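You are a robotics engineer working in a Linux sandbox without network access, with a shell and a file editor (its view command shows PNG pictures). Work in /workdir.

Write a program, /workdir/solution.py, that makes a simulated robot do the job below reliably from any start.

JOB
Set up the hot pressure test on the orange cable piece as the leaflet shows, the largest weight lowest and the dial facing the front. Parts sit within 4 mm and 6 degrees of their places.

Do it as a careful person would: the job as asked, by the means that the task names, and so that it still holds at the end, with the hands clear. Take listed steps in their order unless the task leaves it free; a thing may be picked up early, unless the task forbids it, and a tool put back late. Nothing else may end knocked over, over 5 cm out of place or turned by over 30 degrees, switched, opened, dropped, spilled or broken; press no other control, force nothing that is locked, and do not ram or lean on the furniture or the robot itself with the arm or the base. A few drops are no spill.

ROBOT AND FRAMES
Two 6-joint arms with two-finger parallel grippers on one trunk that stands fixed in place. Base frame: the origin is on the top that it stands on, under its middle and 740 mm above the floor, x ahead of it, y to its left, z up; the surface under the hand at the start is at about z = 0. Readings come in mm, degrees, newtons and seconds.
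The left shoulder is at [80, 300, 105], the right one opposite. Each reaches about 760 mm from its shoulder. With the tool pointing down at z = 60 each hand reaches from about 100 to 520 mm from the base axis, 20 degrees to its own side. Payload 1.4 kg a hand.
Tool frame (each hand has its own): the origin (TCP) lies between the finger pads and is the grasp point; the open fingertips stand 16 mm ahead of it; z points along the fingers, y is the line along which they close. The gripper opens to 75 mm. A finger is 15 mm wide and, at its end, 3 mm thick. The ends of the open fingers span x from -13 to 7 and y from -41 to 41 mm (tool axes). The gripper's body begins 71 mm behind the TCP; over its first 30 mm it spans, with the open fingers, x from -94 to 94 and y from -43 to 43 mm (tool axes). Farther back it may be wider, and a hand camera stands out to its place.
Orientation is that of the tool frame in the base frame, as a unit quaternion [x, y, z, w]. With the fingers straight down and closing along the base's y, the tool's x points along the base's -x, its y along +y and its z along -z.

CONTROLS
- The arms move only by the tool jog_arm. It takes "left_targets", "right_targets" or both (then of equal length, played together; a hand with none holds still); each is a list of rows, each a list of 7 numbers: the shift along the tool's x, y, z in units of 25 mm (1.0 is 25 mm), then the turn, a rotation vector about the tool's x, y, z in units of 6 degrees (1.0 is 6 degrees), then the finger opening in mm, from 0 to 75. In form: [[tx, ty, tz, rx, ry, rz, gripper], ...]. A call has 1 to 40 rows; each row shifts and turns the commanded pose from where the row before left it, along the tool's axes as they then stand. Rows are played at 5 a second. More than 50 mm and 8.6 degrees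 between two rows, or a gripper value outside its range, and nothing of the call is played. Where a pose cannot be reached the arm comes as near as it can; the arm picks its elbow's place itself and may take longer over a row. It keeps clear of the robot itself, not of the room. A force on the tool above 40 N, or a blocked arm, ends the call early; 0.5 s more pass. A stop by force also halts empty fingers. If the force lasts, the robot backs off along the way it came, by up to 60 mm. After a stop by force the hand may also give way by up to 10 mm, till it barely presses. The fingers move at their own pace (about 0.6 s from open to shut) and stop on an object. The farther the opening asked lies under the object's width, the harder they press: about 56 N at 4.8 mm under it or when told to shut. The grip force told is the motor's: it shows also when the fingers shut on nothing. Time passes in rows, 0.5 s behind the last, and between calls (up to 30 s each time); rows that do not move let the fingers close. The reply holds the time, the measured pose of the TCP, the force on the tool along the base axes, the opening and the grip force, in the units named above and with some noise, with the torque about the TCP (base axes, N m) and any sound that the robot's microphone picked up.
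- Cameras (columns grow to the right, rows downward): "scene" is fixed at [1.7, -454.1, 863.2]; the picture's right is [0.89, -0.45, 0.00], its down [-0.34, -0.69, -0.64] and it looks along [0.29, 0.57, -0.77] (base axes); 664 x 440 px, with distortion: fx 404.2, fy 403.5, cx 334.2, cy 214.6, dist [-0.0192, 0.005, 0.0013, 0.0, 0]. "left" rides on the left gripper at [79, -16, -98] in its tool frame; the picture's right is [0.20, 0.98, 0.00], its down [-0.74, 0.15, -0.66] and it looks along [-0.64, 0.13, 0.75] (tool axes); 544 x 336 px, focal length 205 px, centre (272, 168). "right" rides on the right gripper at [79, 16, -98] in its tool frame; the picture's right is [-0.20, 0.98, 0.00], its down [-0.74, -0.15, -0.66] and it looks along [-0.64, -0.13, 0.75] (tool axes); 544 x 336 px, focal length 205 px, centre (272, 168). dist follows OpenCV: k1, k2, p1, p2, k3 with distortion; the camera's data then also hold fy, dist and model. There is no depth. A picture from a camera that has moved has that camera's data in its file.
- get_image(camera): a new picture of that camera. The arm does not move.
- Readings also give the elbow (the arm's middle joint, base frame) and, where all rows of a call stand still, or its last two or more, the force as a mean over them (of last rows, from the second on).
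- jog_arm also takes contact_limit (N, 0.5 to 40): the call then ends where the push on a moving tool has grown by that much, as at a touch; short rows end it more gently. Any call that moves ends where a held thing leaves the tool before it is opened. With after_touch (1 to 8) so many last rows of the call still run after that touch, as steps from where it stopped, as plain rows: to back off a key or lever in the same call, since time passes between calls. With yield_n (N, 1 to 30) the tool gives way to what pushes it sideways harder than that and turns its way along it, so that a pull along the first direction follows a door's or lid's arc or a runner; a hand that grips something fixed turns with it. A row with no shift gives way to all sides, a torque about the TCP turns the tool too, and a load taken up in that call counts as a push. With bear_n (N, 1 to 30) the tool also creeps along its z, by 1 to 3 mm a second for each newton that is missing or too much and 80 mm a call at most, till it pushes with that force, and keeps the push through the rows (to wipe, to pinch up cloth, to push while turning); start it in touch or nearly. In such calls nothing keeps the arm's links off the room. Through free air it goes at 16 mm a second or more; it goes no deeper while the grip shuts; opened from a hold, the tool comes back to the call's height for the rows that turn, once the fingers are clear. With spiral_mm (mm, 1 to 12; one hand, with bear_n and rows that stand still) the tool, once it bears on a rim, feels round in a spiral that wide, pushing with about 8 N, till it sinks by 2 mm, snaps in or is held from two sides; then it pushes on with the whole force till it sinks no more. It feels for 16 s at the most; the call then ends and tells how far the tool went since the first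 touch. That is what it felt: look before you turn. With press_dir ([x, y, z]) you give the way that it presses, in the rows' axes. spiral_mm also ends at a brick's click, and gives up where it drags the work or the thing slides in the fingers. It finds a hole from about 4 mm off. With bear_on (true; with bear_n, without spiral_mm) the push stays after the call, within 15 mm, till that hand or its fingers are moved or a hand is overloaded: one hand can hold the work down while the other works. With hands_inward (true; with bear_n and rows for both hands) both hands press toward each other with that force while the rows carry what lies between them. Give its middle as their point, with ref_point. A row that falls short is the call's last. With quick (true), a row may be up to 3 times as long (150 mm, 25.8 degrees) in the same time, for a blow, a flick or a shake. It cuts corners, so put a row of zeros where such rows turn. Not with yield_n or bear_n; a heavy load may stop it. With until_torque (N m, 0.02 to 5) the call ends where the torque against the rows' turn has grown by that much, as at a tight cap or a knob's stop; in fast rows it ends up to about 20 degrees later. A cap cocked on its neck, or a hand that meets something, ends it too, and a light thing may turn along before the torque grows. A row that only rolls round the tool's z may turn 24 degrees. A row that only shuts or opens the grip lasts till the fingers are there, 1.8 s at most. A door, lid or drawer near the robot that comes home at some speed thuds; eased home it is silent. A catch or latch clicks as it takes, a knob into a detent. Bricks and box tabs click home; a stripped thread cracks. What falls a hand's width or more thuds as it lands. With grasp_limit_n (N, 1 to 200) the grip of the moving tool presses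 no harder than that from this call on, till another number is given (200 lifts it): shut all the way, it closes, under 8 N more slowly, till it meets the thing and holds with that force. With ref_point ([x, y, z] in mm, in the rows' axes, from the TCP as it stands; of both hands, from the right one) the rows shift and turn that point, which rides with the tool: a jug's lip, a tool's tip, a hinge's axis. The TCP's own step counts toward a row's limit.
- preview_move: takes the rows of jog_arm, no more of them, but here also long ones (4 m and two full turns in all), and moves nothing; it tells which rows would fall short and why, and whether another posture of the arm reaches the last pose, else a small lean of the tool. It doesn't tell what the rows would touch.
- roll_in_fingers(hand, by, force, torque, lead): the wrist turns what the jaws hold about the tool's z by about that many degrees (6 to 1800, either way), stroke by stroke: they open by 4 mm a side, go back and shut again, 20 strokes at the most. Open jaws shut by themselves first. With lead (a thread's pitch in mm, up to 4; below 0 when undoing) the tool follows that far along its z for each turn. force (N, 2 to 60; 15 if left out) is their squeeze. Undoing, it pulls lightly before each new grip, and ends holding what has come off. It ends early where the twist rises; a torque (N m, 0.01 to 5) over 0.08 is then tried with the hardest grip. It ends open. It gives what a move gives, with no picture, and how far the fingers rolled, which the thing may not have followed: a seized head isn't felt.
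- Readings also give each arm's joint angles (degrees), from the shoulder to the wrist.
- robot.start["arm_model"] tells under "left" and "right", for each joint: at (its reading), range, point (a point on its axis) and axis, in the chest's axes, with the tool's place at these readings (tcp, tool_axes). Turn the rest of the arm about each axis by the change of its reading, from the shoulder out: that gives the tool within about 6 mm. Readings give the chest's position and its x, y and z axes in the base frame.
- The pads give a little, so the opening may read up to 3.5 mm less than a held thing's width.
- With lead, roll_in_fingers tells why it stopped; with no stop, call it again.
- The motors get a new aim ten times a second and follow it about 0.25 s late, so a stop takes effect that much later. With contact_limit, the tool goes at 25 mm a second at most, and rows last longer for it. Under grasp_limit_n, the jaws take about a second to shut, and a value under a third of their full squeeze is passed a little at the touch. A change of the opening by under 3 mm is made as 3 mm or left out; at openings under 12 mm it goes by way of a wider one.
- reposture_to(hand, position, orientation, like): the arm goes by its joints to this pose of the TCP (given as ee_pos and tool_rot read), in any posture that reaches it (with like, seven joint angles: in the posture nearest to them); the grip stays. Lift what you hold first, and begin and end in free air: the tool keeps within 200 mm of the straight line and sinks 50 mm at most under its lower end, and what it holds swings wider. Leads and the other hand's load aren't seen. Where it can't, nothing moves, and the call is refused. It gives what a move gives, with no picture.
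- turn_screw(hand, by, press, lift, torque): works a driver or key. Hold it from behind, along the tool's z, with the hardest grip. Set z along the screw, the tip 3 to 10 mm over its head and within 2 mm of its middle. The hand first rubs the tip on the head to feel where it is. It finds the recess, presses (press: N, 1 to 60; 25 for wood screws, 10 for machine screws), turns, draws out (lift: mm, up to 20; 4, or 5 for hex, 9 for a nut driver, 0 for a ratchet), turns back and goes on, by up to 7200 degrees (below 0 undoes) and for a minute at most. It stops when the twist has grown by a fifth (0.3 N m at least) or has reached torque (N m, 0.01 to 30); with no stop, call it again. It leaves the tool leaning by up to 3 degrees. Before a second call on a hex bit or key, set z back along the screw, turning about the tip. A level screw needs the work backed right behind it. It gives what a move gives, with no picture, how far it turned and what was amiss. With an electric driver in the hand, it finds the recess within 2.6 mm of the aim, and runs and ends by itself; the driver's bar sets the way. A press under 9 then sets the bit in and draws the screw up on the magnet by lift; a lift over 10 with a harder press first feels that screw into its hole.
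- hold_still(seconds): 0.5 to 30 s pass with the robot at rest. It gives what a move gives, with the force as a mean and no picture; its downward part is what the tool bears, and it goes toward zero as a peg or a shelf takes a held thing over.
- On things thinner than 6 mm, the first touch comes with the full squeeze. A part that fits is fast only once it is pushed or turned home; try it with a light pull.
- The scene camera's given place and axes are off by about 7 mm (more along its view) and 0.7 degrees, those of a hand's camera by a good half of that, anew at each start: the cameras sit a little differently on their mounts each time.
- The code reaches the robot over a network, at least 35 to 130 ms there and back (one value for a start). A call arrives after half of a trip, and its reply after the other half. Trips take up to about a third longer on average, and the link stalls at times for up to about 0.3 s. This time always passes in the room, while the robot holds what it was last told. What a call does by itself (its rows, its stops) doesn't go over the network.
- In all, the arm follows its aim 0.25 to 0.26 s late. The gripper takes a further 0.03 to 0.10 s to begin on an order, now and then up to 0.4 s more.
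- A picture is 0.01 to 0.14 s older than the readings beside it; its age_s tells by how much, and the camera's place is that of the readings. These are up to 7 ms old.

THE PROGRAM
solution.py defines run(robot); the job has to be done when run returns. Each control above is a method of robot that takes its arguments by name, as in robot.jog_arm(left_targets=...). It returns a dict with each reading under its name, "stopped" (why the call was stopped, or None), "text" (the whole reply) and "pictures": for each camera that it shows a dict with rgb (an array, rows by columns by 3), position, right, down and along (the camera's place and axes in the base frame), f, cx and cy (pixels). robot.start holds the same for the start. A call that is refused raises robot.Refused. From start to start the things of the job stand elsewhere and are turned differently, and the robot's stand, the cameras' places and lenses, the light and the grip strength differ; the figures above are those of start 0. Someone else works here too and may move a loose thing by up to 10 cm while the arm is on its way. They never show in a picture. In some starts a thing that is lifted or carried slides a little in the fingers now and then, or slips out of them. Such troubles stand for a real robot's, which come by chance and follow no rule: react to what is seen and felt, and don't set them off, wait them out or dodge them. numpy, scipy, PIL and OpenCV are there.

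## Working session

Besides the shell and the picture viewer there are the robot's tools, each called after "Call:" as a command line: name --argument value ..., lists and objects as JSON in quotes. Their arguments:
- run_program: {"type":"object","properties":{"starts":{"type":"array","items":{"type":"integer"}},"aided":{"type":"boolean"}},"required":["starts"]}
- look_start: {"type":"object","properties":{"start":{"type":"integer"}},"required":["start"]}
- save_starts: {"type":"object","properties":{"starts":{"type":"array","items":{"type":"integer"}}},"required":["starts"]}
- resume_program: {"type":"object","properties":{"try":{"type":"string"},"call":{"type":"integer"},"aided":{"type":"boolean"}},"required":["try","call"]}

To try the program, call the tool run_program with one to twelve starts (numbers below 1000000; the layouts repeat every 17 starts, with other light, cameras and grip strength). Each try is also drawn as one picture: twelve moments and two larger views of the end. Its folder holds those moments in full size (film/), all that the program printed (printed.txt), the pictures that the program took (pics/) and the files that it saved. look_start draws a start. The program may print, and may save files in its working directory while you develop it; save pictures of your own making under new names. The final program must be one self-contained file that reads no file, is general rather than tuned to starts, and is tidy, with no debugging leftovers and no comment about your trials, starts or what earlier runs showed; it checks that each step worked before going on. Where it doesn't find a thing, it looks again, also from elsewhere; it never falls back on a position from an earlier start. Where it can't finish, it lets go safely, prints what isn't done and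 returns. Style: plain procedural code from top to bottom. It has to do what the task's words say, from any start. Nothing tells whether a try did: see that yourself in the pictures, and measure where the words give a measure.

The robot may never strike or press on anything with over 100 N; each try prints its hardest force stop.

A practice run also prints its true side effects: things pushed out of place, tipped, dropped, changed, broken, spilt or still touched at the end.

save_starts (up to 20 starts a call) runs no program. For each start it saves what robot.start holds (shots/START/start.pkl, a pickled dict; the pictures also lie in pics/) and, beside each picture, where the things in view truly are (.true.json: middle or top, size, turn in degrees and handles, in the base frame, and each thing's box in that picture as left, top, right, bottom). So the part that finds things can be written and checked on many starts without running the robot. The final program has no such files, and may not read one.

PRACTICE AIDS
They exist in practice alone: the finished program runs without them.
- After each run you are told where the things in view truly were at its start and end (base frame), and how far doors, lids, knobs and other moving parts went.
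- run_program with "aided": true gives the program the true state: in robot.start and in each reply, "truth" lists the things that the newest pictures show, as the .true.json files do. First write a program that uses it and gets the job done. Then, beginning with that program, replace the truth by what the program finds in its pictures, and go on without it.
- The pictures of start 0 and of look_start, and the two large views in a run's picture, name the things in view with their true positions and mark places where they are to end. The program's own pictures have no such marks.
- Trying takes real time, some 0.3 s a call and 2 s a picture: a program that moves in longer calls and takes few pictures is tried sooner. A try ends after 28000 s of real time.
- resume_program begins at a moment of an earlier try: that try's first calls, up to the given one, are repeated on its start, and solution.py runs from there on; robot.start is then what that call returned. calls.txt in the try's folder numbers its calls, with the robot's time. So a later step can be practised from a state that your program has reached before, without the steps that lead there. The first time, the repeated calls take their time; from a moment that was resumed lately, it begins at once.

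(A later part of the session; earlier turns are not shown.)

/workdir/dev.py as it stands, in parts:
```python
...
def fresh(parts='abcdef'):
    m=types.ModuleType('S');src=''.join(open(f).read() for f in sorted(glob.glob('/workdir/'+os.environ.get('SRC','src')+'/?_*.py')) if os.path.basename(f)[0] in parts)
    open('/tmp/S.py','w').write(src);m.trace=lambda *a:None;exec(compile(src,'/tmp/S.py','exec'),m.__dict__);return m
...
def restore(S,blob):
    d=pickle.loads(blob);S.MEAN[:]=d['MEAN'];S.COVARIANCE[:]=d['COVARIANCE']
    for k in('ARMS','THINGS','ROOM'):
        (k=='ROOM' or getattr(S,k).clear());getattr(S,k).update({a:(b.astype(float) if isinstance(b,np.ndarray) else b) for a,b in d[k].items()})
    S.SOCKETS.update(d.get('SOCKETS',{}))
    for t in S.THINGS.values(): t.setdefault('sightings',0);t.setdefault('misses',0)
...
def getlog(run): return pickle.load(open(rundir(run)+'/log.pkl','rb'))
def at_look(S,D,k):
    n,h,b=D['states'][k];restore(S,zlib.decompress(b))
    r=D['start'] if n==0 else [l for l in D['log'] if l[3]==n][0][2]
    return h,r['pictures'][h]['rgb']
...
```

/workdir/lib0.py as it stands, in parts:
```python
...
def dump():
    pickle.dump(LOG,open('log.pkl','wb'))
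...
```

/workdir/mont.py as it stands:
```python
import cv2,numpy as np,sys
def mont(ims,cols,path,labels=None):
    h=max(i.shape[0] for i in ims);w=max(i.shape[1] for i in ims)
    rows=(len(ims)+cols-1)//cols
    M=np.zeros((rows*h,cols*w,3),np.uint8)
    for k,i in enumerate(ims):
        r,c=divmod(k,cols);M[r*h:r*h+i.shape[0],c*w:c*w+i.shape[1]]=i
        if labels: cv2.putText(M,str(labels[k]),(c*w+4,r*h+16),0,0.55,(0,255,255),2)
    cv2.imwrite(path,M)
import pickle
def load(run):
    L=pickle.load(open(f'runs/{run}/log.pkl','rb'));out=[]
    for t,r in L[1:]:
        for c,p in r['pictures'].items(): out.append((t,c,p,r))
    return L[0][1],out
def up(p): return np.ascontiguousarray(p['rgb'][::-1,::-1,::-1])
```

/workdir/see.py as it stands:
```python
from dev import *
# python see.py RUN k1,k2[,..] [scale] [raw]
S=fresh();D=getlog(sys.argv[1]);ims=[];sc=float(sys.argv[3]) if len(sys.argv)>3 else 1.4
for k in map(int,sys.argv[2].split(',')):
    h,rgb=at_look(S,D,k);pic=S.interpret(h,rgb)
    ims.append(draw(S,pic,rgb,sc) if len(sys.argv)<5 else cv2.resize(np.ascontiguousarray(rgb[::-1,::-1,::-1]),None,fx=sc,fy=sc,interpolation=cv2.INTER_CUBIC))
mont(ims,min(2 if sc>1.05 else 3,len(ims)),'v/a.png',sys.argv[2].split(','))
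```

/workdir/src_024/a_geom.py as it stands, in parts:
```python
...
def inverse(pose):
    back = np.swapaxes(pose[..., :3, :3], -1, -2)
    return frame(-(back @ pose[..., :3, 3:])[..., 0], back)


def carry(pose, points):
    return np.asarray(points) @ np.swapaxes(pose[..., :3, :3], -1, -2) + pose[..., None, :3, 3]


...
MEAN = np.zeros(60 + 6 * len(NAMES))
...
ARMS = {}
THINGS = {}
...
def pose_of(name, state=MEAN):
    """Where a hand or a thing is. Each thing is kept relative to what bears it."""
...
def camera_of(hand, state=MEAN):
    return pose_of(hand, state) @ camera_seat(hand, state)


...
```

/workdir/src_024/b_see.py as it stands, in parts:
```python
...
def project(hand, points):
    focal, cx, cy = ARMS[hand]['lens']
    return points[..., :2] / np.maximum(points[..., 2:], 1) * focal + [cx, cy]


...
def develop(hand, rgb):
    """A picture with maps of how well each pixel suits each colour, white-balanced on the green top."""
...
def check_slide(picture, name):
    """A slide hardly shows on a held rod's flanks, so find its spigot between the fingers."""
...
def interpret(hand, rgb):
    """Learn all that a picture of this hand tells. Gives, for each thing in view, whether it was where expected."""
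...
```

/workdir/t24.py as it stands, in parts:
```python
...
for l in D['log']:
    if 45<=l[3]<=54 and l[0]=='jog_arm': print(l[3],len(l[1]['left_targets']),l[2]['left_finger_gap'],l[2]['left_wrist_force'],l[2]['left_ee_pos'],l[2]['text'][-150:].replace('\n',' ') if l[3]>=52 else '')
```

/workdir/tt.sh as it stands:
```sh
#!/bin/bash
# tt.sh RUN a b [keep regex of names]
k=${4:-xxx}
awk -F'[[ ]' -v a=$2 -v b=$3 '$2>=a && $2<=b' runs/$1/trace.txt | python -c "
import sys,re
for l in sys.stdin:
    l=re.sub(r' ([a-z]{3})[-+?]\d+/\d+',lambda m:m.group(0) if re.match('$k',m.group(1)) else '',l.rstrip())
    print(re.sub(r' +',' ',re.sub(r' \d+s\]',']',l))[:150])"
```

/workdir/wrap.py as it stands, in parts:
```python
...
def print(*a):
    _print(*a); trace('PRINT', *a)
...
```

View /workdir/runs/024_start101/film.png

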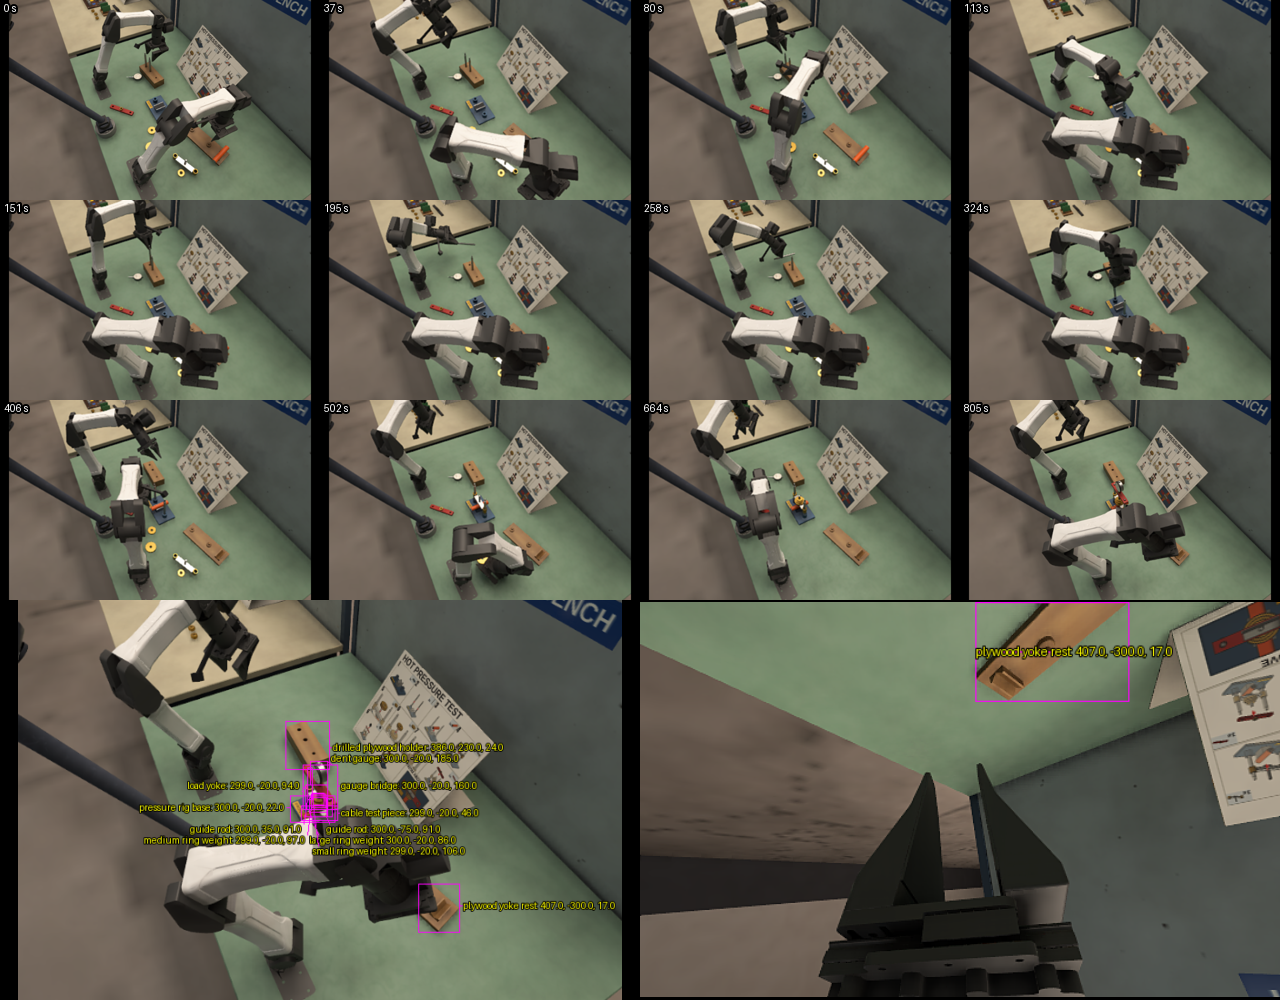

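```bash
cd /workdir; export OMP_NUM_THREADS=1; ./tt.sh 024_start101 22 60 'out|hol|bas|inn'; sed -n 28,46p runs/024_start101/calls.txt | cut -c1-200
```

```text
[22] look 10 r bas+97/145 hol+93/64 out+93/57 inn+97/57
[22] found [] 49.83
[22] direct outer rod 165 110.33
[22] plan outer rod left 12 base lean 9.51
[25] look 11 l hol+97/90 out+80/107 inn+84/15
[25] pick outer rod off [-1.6 0.9 -0.2 -0.2 0.2 0.1] to go [ 5.1 -9.2 -73.4 0.1 0.4 0.1]
[28] look 12 l hol+99/85 out+79/171 inn+81/125
[28] pick outer rod off [-2.3 0.6 -0.5 -0.3 0.2 0.1] to go [ 1.7 -0.7 -1.4 -0. 0.3 -0. ]
[30] gap 10.9 12
[32] look 13 l hol+97/94 out+53/112 inn+89/40
[32] insert outer rod merit 26.65 [0. 0.]
[36] look 14 l bas+81/290 hol+66/21 out+72/113
[36] over [ 4.3 17.5 19.1 3.8 -1.6 1.4]
[38] PRINT The outer rod did not go in.
[38] insert outer rod merit 25.33 [ 1.4 -0.4]
[40] strayed outer rod [ 0. 0. -36.] 23.77 13.95 0.92
[40] look 15 l bas+96/232 out+92/125
[41] watch [165.9 -76.3 309.4] [ 0.2 0.9 -0.4]
[42] look 16 r bas+92/204 out+90/55
[42] over [ 0.4 -33.5 -26. -5.1 0.5 -1. ]
[42] PRINT The outer rod did not go in.
[44] look 17 l bas+96/219 out+92/123
[45] look 18 l bas+96/219 out+90/123
[46] look 19 l bas+96/219 out+91/123
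[46] insert outer rod merit -99.0 [-1.5 -0. ]
[46] lay outer rod 24.24 [354.8 289.7 5.2]
[50] strayed holder [0. 0. 0.] 77.71 -67.21 0.99
[50] look 20 l hol+99/98 out+86/125
[53] look 21 l hol+99/143 out+80/124 inn+96/50
[55] look 22 l hol+99/144 out+78/123 inn+94/55
[57] look 23 l hol+99/143 out+81/123 inn+94/59
[57] lay outer rod 24.98 [354.8 289.7 5.2]
[60] look 24 l hol+96/102 out+93/122 inn+75/69
28 84.3 s get_image
29 86.4 s jog_arm
30 88.0 s jog_arm
31 90.1 s jog_arm
32 90.2 s get_image
33 96.7 s jog_arm
34 105.5 s jog_arm
35 113.4 s jog_arm
36 113.5 s get_image
37 115.3 s jog_arm
38 116.7 s jog_arm
39 119.2 s jog_arm
40 119.3 s get_image
41 124.9 s jog_arm
42 125.0 s get_image
43 126.3 s jog_arm
44 126.3 s get_image
45 127.1 s get_image
46 127.8 s get_image
```

```bash
cd /workdir; export OMP_NUM_THREADS=1; python see.py 024_start101 12,13,14,15 1.6; python - <<'EOF'
from dev import *
D=getlog('024_start101')
for n,k,r,c in D['log']:
    if 29<=c<=44 and n=='jog_arm': print(c,[x for x in k],len(list(k.values())[0]),r['left_ee_pos'],r['left_finger_gap'],r['left_wrist_force'],r['stopped'], r.get('sound') , r['text'][-160:].replace('\n',' | ') if 'sound' in r['text'] or 'heard' in r['text'] else '')
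S=fresh()
for k in (13,14,15):
    h,rgb=at_look(S,D,k);pic=S.interpret(h,rgb);print(k,pic.get('slide'))
EOF
```

```text
29 ['left_targets'] 2 [363.3, 286.4, 102.9] 31.6 [-1.6, 1.1, -1.8] None None 
30 ['left_targets'] 4 [363.3, 286.2, 102.9] 10.9 [-1.3, 0.0, 0.9] None None 
31 ['left_targets'] 8 [362.8, 287.0, 153.3] 10.7 [-0.9, 0.1, -0.3] None None 
33 ['right_targets'] 26 [363.0, 287.0, 153.7] 10.7 [-0.8, 0.6, -0.2] None None 
34 ['left_targets'] 40 [382.1, 146.2, 252.4] 10.7 [3.1, -0.9, 2.3] None None 
35 ['left_targets'] 37 [297.6, -71.0, 162.8] 10.7 [-0.3, 3.7, -1.8] None None 
37 ['left_targets'] 3 [297.4, -69.0, 162.6] 10.7 [-0.2, 1.2, 4.4] None None 
38 ['left_targets'] 4 [297.2, -69.6, 162.0] 10.7 [0.7, 1.6, 6.3] None None 
39 ['left_targets'] 9 [296.2, -104.5, 166.7] 10.7 [-0.6, 0.6, -1.2] None None 
41 ['right_targets'] 20 [296.0, -104.6, 166.4] 10.7 [-0.4, 1.3, -1.3] None None 
43 ['left_targets'] 2 [297.6, -112.9, 174.6] 10.7 [-1.9, 3.2, -3.2] None None 
13 (np.int64(48), np.float32(0.489395), np.float32(0.2673481))
14 (np.int64(46), np.float32(0.5837227), np.float32(0.34644496))
15 (np.int64(47), np.float32(0.6068725), np.float32(0.41526687))
```

View /workdir/v/a.png

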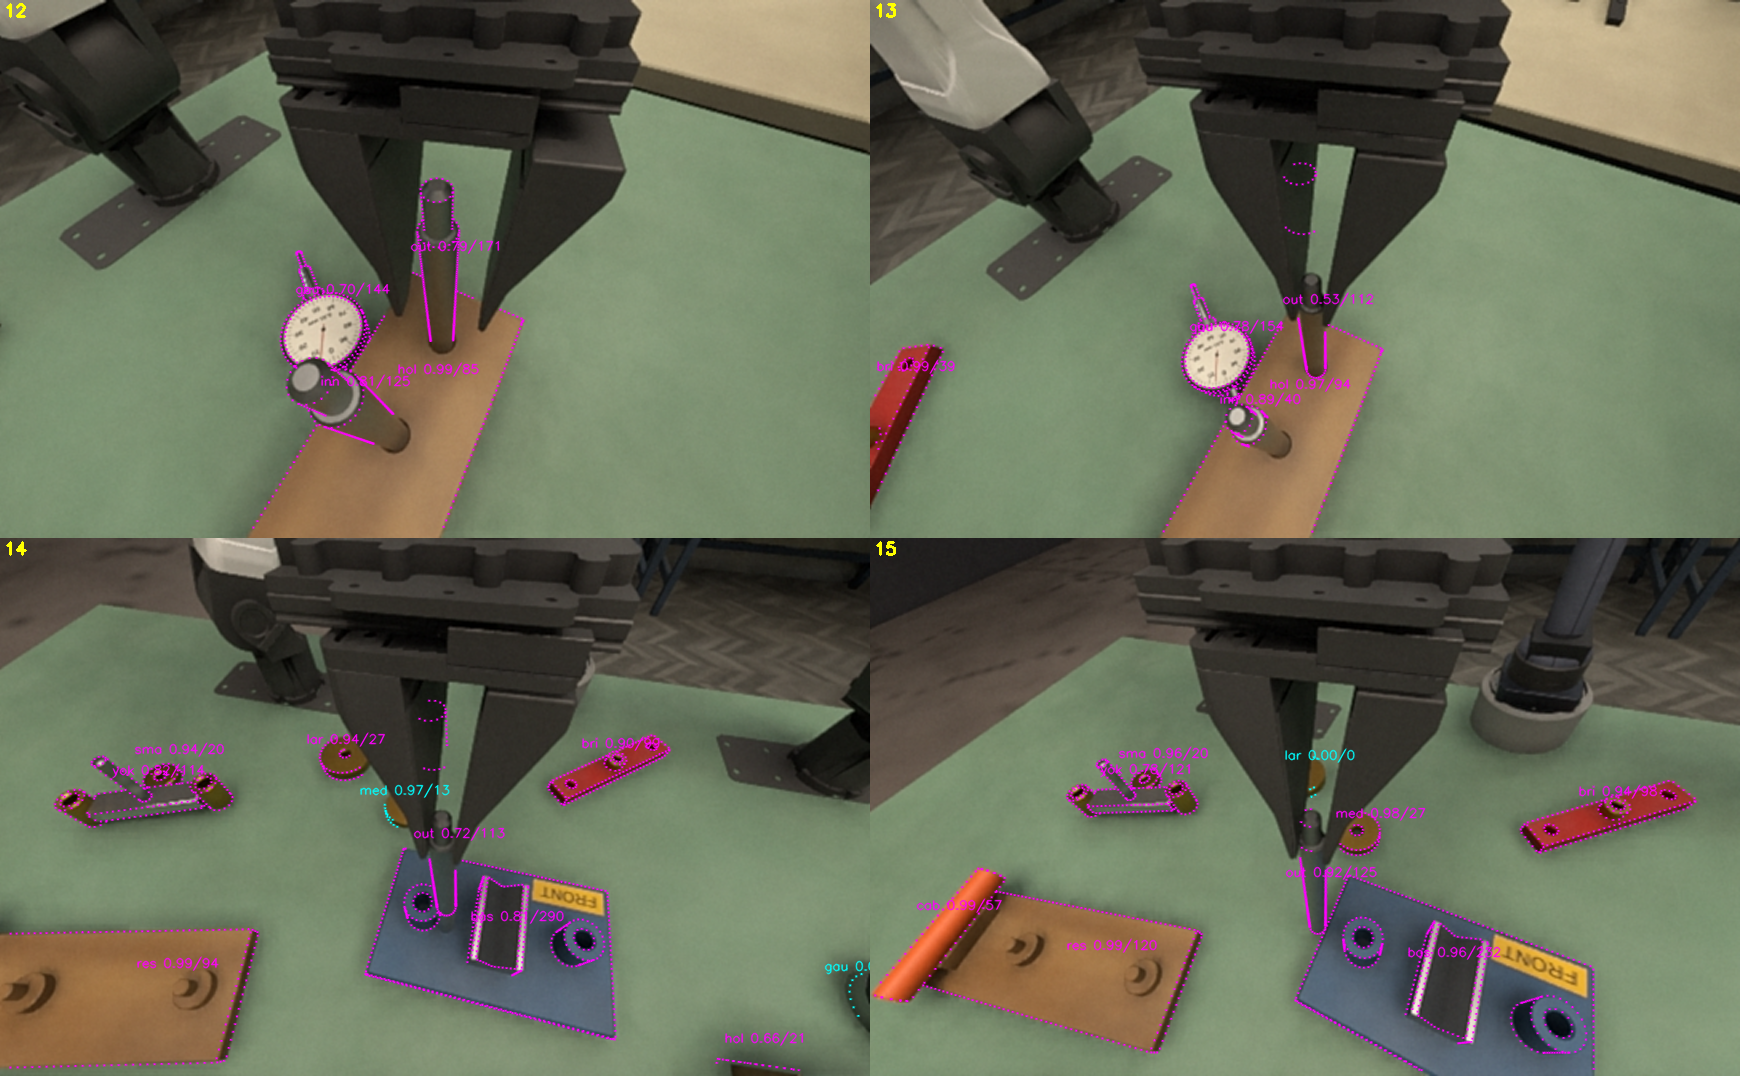

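```bash
cd /workdir; export OMP_NUM_THREADS=1; cat slips.py | head -30; cat > t28.py <<'EOF'
from dev import *
import glob
S=fresh();out=[]
for d in sorted(glob.glob('runs/0[12][0-9]_start*')):
    run=os.path.basename(d)
    if int(run[:3])<19 or not os.path.exists(d+'/log.pkl'): continue
    try: D=getlog(run)
    except Exception as e: continue
    for k,(n,h,b) in enumerate(D['states']):
        st=pickle.loads(zlib.decompress(b))
        held=[r for r in S.RODS if r in st['THINGS'] and st['THINGS'][r]['on']==h]
        if not held: continue
        h,rgb=at_look(S,D,k)
        if S.pose_of(held[0])[2,2]<0.7: continue
        keep=dict(MEAN=S.MEAN.copy(),ARMS=st['ARMS'],THINGS=st['THINGS'])
        out.append((run,k,h,held[0],rgb,zlib.compress(pickle.dumps({**st,'ROOM':{}}),1)))
pickle.dump(out,open('/tmp/rods.pkl','wb'));print(len(out))
EOF
time python t28.py; ls -la /tmp/rods.pkl
```

```text
from dev import *
for r in sorted(glob.glob('runs/01[4-7]*')):
    try: D=pickle.load(open(r+'/log.pkl','rb'))
    except Exception as e: continue
    t0={};out=[]
    for n,k,x,i in D['log']:
        if n!='jog_arm': continue
        h='left' if 'left_targets' in k else 'right';g=k[h+'_targets'][-1][6]
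        if g>0: t0.pop(h,None)
        elif h not in t0: t0[h]=(x['time_s'],np.array(x[h+'_ee_pos']),x[h+'_finger_gap'],i)
        if x['stopped'] and 'left the tool' in x['stopped'] and h in t0:
            out.append('w%.0f call+%d dt%.1f d%s'%(t0[h][2],i-t0[h][3],x['time_s']-t0[h][0],(np.array(x[h+'_ee_pos'])-t0[h][1]).round()))
    tr=open(r+('/trace.txt' if os.path.exists(r+'/trace.txt') else '/printed.txt')).read()
    print(r[5:],len(D['log']),'OK' if 'is set up' in tr else '--',out,tr.count(' slid'),tr.count('did not go'))
672
-rw-r--r-- 1 agent agent 443790595 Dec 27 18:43 /tmp/rods.pkl
real	0m26.967s
user	0m20.199s
sys	0m3.683s
```

```bash
cd /workdir; export OMP_NUM_THREADS=1; cat > t29.py <<'EOF'
from dev import *
S=fresh();L=pickle.load(open('/tmp/rods.pkl','rb'));R=[]
for run,k,h,name,rgb,b in L:
    restore(S,zlib.decompress(b));pic=dict(S.develop(h,rgb),seen={},fits={});S.check_slide(pic,name)
    R.append((run,k,*map(float,pic['slide'])))
pickle.dump(R,open('/tmp/slide0.pkl','wb'))
R2=[r for r in R if abs(r[2])>=4 and r[3]>1.15*r[4]]
print(len(R),len(R2))
for r in R2: print(r[0],r[1],'%d %.2f %.2f  %.2f'%(r[2],r[3],r[4],r[3]/r[4]))
z=np.array([r[4] for r in R]);print(np.percentile(z,[1,5,10,25,50,75]))
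EOF
time python t29.py
```

```text
672 114
019_start34 23 -10 0.82 0.37  2.24
019_start35 23 26 0.66 0.27  2.41
019_start35 24 48 0.63 0.42  1.51
019_start35 25 49 0.67 0.47  1.44
019_start35 26 52 0.75 0.43  1.75
019_start35 29 -5 0.72 0.60  1.20
019_start35 35 -6 0.58 0.31  1.89
019_start35 36 -7 0.61 0.38  1.60
019_start35 39 -6 0.68 0.56  1.21
019_start35 46 51 0.53 0.41  1.30
019_start35 49 30 0.55 0.31  1.76
019_start35 56 32 0.59 0.26  2.27
019_start35 57 32 0.55 0.29  1.88
019_start35 60 -10 0.53 0.45  1.18
019_start36 28 4 0.96 0.81  1.19
019_start37 22 30 0.90 0.52  1.73
019_start38 12 48 0.50 0.30  1.68
019_start38 13 16 0.54 0.29  1.88
019_start38 14 16 0.51 0.27  1.86
019_start39 28 -9 0.84 0.38  2.21
019_start39 41 -10 0.64 0.42  1.53
019_start39 42 11 0.60 0.48  1.25
019_start39 62 55 0.54 0.30  1.82
019_start39 63 53 0.58 0.34  1.74
019_start39 64 53 0.56 0.36  1.54
019_start39 65 56 0.62 0.29  2.13
019_start39 66 57 0.56 0.33  1.69
019_start39 70 35 0.68 0.29  2.30
019_start39 71 35 0.88 0.28  3.14
019_start40 10 33 0.63 0.21  2.94
019_start40 11 34 0.63 0.21  3.00
019_start40 12 -6 0.66 0.54  1.21
019_start40 16 -4 0.71 0.62  1.15
019_start43 12 19 0.95 0.47  2.01
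019_start43 21 28 0.90 0.63  1.43
019_start44 12 27 0.69 0.31  2.24
019_start45 11 30 0.65 0.30  2.19
019_start45 24 40 0.85 0.33  2.58
019_start45 26 34 0.71 0.29  2.49
019_start45 28 6 0.78 0.66  1.19
020_start51 11 31 0.72 0.34  2.10
020_start51 19 34 0.88 0.35  2.52
020_start52 14 33 0.62 0.25  2.46
020_start52 15 34 0.59 0.30  1.98
020_start52 16 39 0.62 0.30  2.11
020_start53 17 35 0.89 0.54  1.67
020_start53 30 43 0.93 0.49  1.88
020_start54 12 19 0.79 0.44  1.81
020_start54 92 34 0.70 0.52  1.36
020_start54 93 -9 0.65 0.48  1.35
020_start54 94 56 0.61 0.47  1.29
020_start54 103 57 0.52 0.43  1.19
020_start54 105 55 0.50 0.36  1.39
020_start55 13 47 0.45 0.37  1.21
020_start55 14 44 0.46 0.38  1.20
020_start55 16 12 0.50 0.39  1.27
020_start55 17 14 0.47 0.40  1.17
020_start55 22 26 0.87 0.35  2.49
020_start56 28 34 0.90 0.55  1.63
020_start57 14 30 0.82 0.50  1.64
020_start57 22 40 0.82 0.32  2.57
020_start57 24 34 0.79 0.30  2.61
020_start58 19 47 0.83 0.35  2.39
020_start60 44 50 0.59 0.29  2.04
020_start60 47 21 0.67 0.26  2.61
020_start60 48 15 0.56 0.29  1.91
020_start60 49 6 0.75 0.30  2.46
020_start60 50 6 0.68 0.39  1.75
020_start60 55 11 0.67 0.34  1.98
020_start61 15 54 0.47 0.36  1.31
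020_start61 17 56 0.46 0.35  1.29
020_start61 20 -12 0.31 0.20  1.54
020_start61 29 -11 0.32 0.22  1.50
020_start61 30 -11 0.33 0.23  1.43
020_start61 31 -9 0.33 0.23  1.43
020_start61 34 -10 0.39 0.31  1.24
020_start62 23 37 0.84 0.52  1.61
021_start72 30 56 0.51 0.41  1.24
021_start72 31 54 0.51 0.40  1.25
021_start72 32 13 0.51 0.41  1.23
021_start72 33 19 0.52 0.38  1.37
021_start72 34 17 0.53 0.31  1.70
021_start72 35 17 0.56 0.38  1.47
021_start72 38 18 0.56 0.31  1.79
021_start72 41 16 0.58 0.35  1.66
021_start73 13 36 0.92 0.45  2.07
022_start81 42 12 0.41 0.32  1.31
022_start81 52 31 0.37 0.22  1.68
022_start88 17 55 0.59 0.42  1.40
022_start89 14 48 0.51 0.40  1.26
022_start89 16 46 0.56 0.44  1.27
022_start89 17 14 0.53 0.46  1.17
022_start89 18 14 0.58 0.45  1.28
022_start90 17 21 0.52 0.42  1.25
022_start90 18 14 0.53 0.45  1.19
022_start90 19 21 0.59 0.43  1.36
023_start88 31 55 0.46 0.24  1.91
023_start88 34 39 0.49 0.38  1.26
023_start88 35 41 0.49 0.40  1.21
023_start88 41 57 0.56 0.45  1.25
023_start88 46 5 0.67 0.55  1.22
023_start88 49 48 0.59 0.43  1.39
023_start88 50 47 0.61 0.34  1.79
023_start88 51 50 0.51 0.42  1.21
023_start88 54 48 0.58 0.36  1.58
023_start88 57 49 0.50 0.38  1.32
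024_start101 13 48 0.49 0.27  1.83
024_start101 14 46 0.58 0.35  1.68
024_start101 15 47 0.61 0.42  1.46
024_start101 24 -4 0.69 0.56  1.23
024_start101 26 -4 0.65 0.52  1.23
024_start101 27 -5 0.63 0.54  1.16
024_start95 17 9 0.72 0.44  1.65
024_start98 41 9 0.59 0.47  1.27
[0.24 0.31 0.4  0.62 0.83 0.9 ]
real	0m23.505s
user	0m21.253s
sys	0m2.521s
```

```bash
cd /workdir; export OMP_NUM_THREADS=1; cat > t30.py <<'EOF'
from dev import *
S=fresh();L=pickle.load(open('/tmp/rods.pkl','rb'));R=pickle.load(open(sys.argv[1],'rb'))
sel=[i for i,r in enumerate(R) if abs(r[2])>=8 and r[3]>1.2*r[4] and r[3]<0.68]
a,b=int(sys.argv[2]),int(sys.argv[3]);print(len(sel));ims=[];lab=[]
for i in sel[a:b]:
    run,k,h,name,rgb,bl=L[i];restore(S,zlib.decompress(bl))
    T=S.inverse(S.camera_of(h))@S.pose_of(name);s=2.4
    im=cv2.resize(np.ascontiguousarray(np.uint8(255*(rgb[...,::-1]/255.)**0.6)),None,fx=s,fy=s,interpolation=cv2.INTER_CUBIC)
    for z,col in((153,(255,0,255)),(153-R[i][2],(0,255,255)),(0,(255,0,255))):
        u=(S.project(h,S.carry(T,[[0,0,z]]))[0]+.5)*s
        cv2.circle(im,tuple(u.round().astype(int)),2,col,-1)
    im=im[int(90*s):int(270*s),int(232*s):int(312*s)][::-1,::-1]
    ims.append(np.ascontiguousarray(im));lab.append('%s/%d %d %.2f'%(run[1:3]+'_'+run[9:],k,R[i][2],R[i][3]))
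mont(ims,9,'v/a.png',lab)
EOF
python t30.py /tmp/slide0.pkl 0 27
```

```text
69
```

View /workdir/v/a.png

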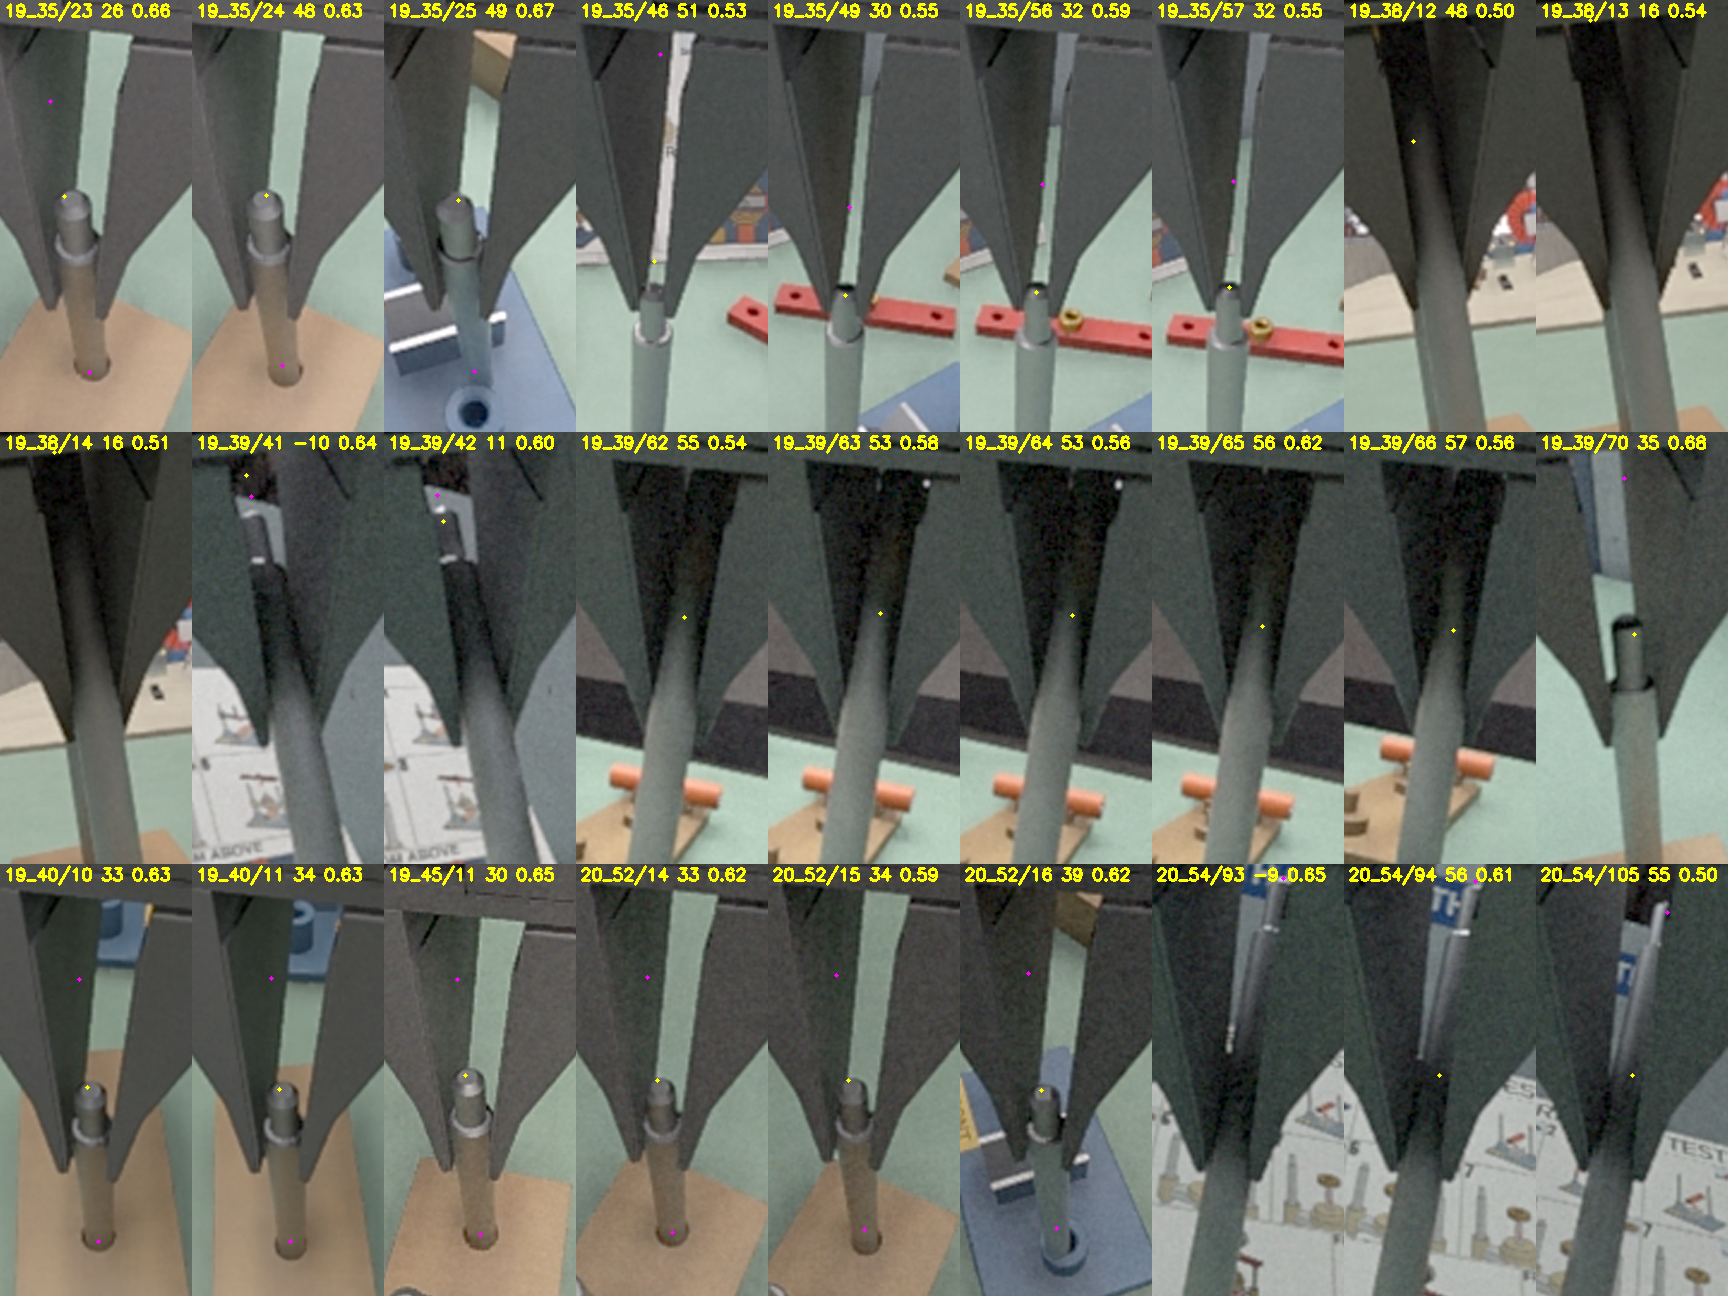

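```bash
cd /workdir; export OMP_NUM_THREADS=1; cat > t31.py <<'EOF'
from dev import *
S=fresh();L=pickle.load(open('/tmp/rods.pkl','rb'));R=pickle.load(open('/tmp/slide0.pkl','rb'));O=[]
for (run,k,h,name,rgb,bl),r in zip(L,R):
    restore(S,zlib.decompress(bl));T=S.inverse(S.pose_of(h))@S.pose_of(name)
    eye=(S.inverse(S.pose_of(name))@S.camera_of(h))[:3,3]
    O.append((*r,np.degrees(np.arccos(-T[2,2])),eye[2],np.hypot(*eye[:2]),S.inverse(T)[2,3]))
pickle.dump(O,open('/tmp/slide1.pkl','wb'))
A=np.array([o[2:] for o in O])
for lo,hi in((0,15),(15,25),(25,35),(35,45),(45,60),(60,80),(80,120)):
    m=(A[:,3]>=lo)&(A[:,3]<hi);ok=m&(np.abs(A[:,0])<4)
    print(lo,hi,m.sum(),ok.sum(),np.percentile(A[ok,1],[0,5,25,50]) if ok.any() else '', A[m,4].mean())
for o in sorted(O,key=lambda o:o[5]):
    if abs(o[2])>=8 and o[3]<=max(0.68,1.25*o[4]) and o[5]<60: print(o[0],o[1],'%d %.2f %.2f lean %.0f eye %.0f %.0f grip %.0f'%o[2:])
EOF
python t31.py
```

```text
0 15 285 230 [0.45 0.65 0.77 0.82] 205.87382176353307
15 25 256 227 [0.49 0.66 0.86 0.89] 173.1517965708619
25 35 10 6 [0.73 0.77 0.89 0.92] 189.431787089176
35 45 17 6 [0.6  0.61 0.64 0.66] 150.95682886837062
45 60 59 12 [0.42 0.53 0.7  0.82] 91.682345627071
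60 80 40 22 [0.46 0.49 0.63 0.7 ] 70.7709727968367
80 120 5 0  29.925716160012353
019_start35 25 49 0.67 0.47 lean 5 eye 190 76 grip 87
019_start35 24 48 0.63 0.42 lean 7 eye 189 71 grip 84
024_start101 15 47 0.61 0.42 lean 7 eye 207 69 grip 100
024_start101 14 46 0.58 0.35 lean 7 eye 207 66 grip 100
020_start61 15 54 0.47 0.36 lean 9 eye 214 69 grip 100
019_start45 11 30 0.65 0.30 lean 10 eye 217 66 grip 100
024_start101 13 48 0.49 0.27 lean 10 eye 210 60 grip 100
019_start40 11 34 0.63 0.21 lean 10 eye 212 62 grip 100
019_start40 10 33 0.63 0.21 lean 10 eye 212 62 grip 100
020_start52 14 33 0.62 0.25 lean 10 eye 217 66 grip 101
019_start35 23 26 0.66 0.27 lean 10 eye 210 62 grip 101
020_start52 15 34 0.59 0.30 lean 11 eye 217 66 grip 100
020_start52 16 39 0.62 0.30 lean 11 eye 217 66 grip 100
019_start35 46 51 0.53 0.41 lean 11 eye 183 95 grip 102
020_start52 18 15 0.61 0.60 lean 12 eye 258 64 grip 140
019_start35 49 30 0.55 0.31 lean 12 eye 220 102 grip 141
022_start88 17 55 0.59 0.42 lean 13 eye 179 99 grip 101
019_start40 15 -12 0.60 0.55 lean 15 eye 261 52 grip 141
019_start35 60 -10 0.53 0.45 lean 16 eye 228 103 grip 156
020_start61 17 56 0.46 0.35 lean 16 eye 225 56 grip 103
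019_start35 57 32 0.55 0.29 lean 17 eye 204 107 grip 133
019_start35 56 32 0.59 0.26 lean 17 eye 203 105 grip 133
022_start81 52 31 0.37 0.22 lean 20 eye 170 103 grip 100
019_start39 70 35 0.68 0.29 lean 20 eye 166 109 grip 101
020_start61 20 -12 0.31 0.20 lean 33 eye 284 19 grip 152
020_start61 22 -11 0.31 0.28 lean 33 eye 284 18 grip 152
020_start61 25 -9 0.28 0.27 lean 35 eye 286 8 grip 153
024_start98 41 9 0.59 0.47 lean 40 eye 110 132 grip 82
022_start81 42 12 0.41 0.32 lean 40 eye 111 125 grip 81
020_start61 31 -9 0.33 0.23 lean 40 eye 266 7 grip 132
020_start61 30 -11 0.33 0.23 lean 40 eye 266 7 grip 132
020_start61 29 -11 0.32 0.22 lean 40 eye 266 7 grip 132
024_start98 45 21 0.60 0.59 lean 40 eye 109 135 grip 82
024_start98 43 16 0.60 0.57 lean 41 eye 110 134 grip 83
020_start61 34 -10 0.39 0.31 lean 48 eye 283 25 grip 151
022_start90 20 21 0.48 0.43 lean 48 eye 86 130 grip 74
022_start90 19 21 0.59 0.43 lean 48 eye 86 130 grip 74
022_start90 18 14 0.53 0.45 lean 49 eye 84 130 grip 74
022_start89 17 14 0.53 0.46 lean 49 eye 82 129 grip 75
022_start89 16 46 0.56 0.44 lean 49 eye 82 129 grip 75
022_start89 18 14 0.58 0.45 lean 49 eye 82 129 grip 75
020_start55 17 14 0.47 0.40 lean 49 eye 83 124 grip 76
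022_start89 15 55 0.49 0.45 lean 49 eye 82 129 grip 75
020_start55 16 12 0.50 0.39 lean 49 eye 84 124 grip 76
020_start55 18 13 0.43 0.40 lean 49 eye 83 124 grip 75
022_start89 14 48 0.51 0.40 lean 49 eye 81 129 grip 75
020_start55 15 47 0.45 0.43 lean 50 eye 83 125 grip 76
021_start72 32 13 0.51 0.41 lean 50 eye 79 132 grip 75
021_start72 33 19 0.52 0.38 lean 50 eye 79 132 grip 75
021_start72 31 54 0.51 0.40 lean 50 eye 79 132 grip 75
020_start55 13 47 0.45 0.37 lean 50 eye 82 125 grip 76
020_start55 14 44 0.46 0.38 lean 50 eye 82 125 grip 76
022_start90 17 21 0.52 0.42 lean 50 eye 81 130 grip 74
021_start72 29 19 0.48 0.43 lean 50 eye 78 132 grip 75
022_start89 13 15 0.48 0.46 lean 50 eye 80 130 grip 75
019_start39 66 57 0.56 0.33 lean 50 eye 83 130 grip 78
021_start72 30 56 0.51 0.41 lean 50 eye 78 132 grip 75
019_start38 14 16 0.51 0.27 lean 50 eye 77 127 grip 76
020_start60 47 21 0.67 0.26 lean 50 eye 81 127 grip 78
019_start38 12 48 0.50 0.30 lean 50 eye 76 128 grip 76
021_start72 34 17 0.53 0.31 lean 50 eye 77 133 grip 75
019_start39 62 55 0.54 0.30 lean 50 eye 81 131 grip 77
019_start39 65 56 0.62 0.29 lean 50 eye 82 130 grip 78
019_start38 13 16 0.54 0.29 lean 51 eye 76 127 grip 76
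020_start60 44 50 0.59 0.29 lean 51 eye 77 131 grip 76
019_start39 64 53 0.56 0.36 lean 51 eye 80 131 grip 78
021_start72 35 17 0.56 0.38 lean 51 eye 76 133 grip 76
019_start39 63 53 0.58 0.34 lean 52 eye 78 131 grip 77
020_start60 45 13 0.53 0.49 lean 52 eye 75 130 grip 76
021_start72 41 16 0.58 0.35 lean 53 eye 70 132 grip 75
021_start72 38 18 0.56 0.31 lean 53 eye 70 132 grip 75
020_start60 48 15 0.56 0.29 lean 55 eye 69 123 grip 77
020_start54 93 -9 0.65 0.48 lean 57 eye 72 126 grip 83
020_start54 94 56 0.61 0.47 lean 58 eye 70 127 grip 82
020_start54 95 42 0.54 0.52 lean 59 eye 68 125 grip 82
```

```bash
cd /workdir; export OMP_NUM_THREADS=1; sed -i "s/^sel=.*/sel=[i for i,r in enumerate(R) if r[6]>155 and (r[3]<0.68 or r[3]<1.25*r[4]) and (r[4]<0.62)]/" t30.py; python t30.py /tmp/slide1.pkl 0 36
```

```text
71
```

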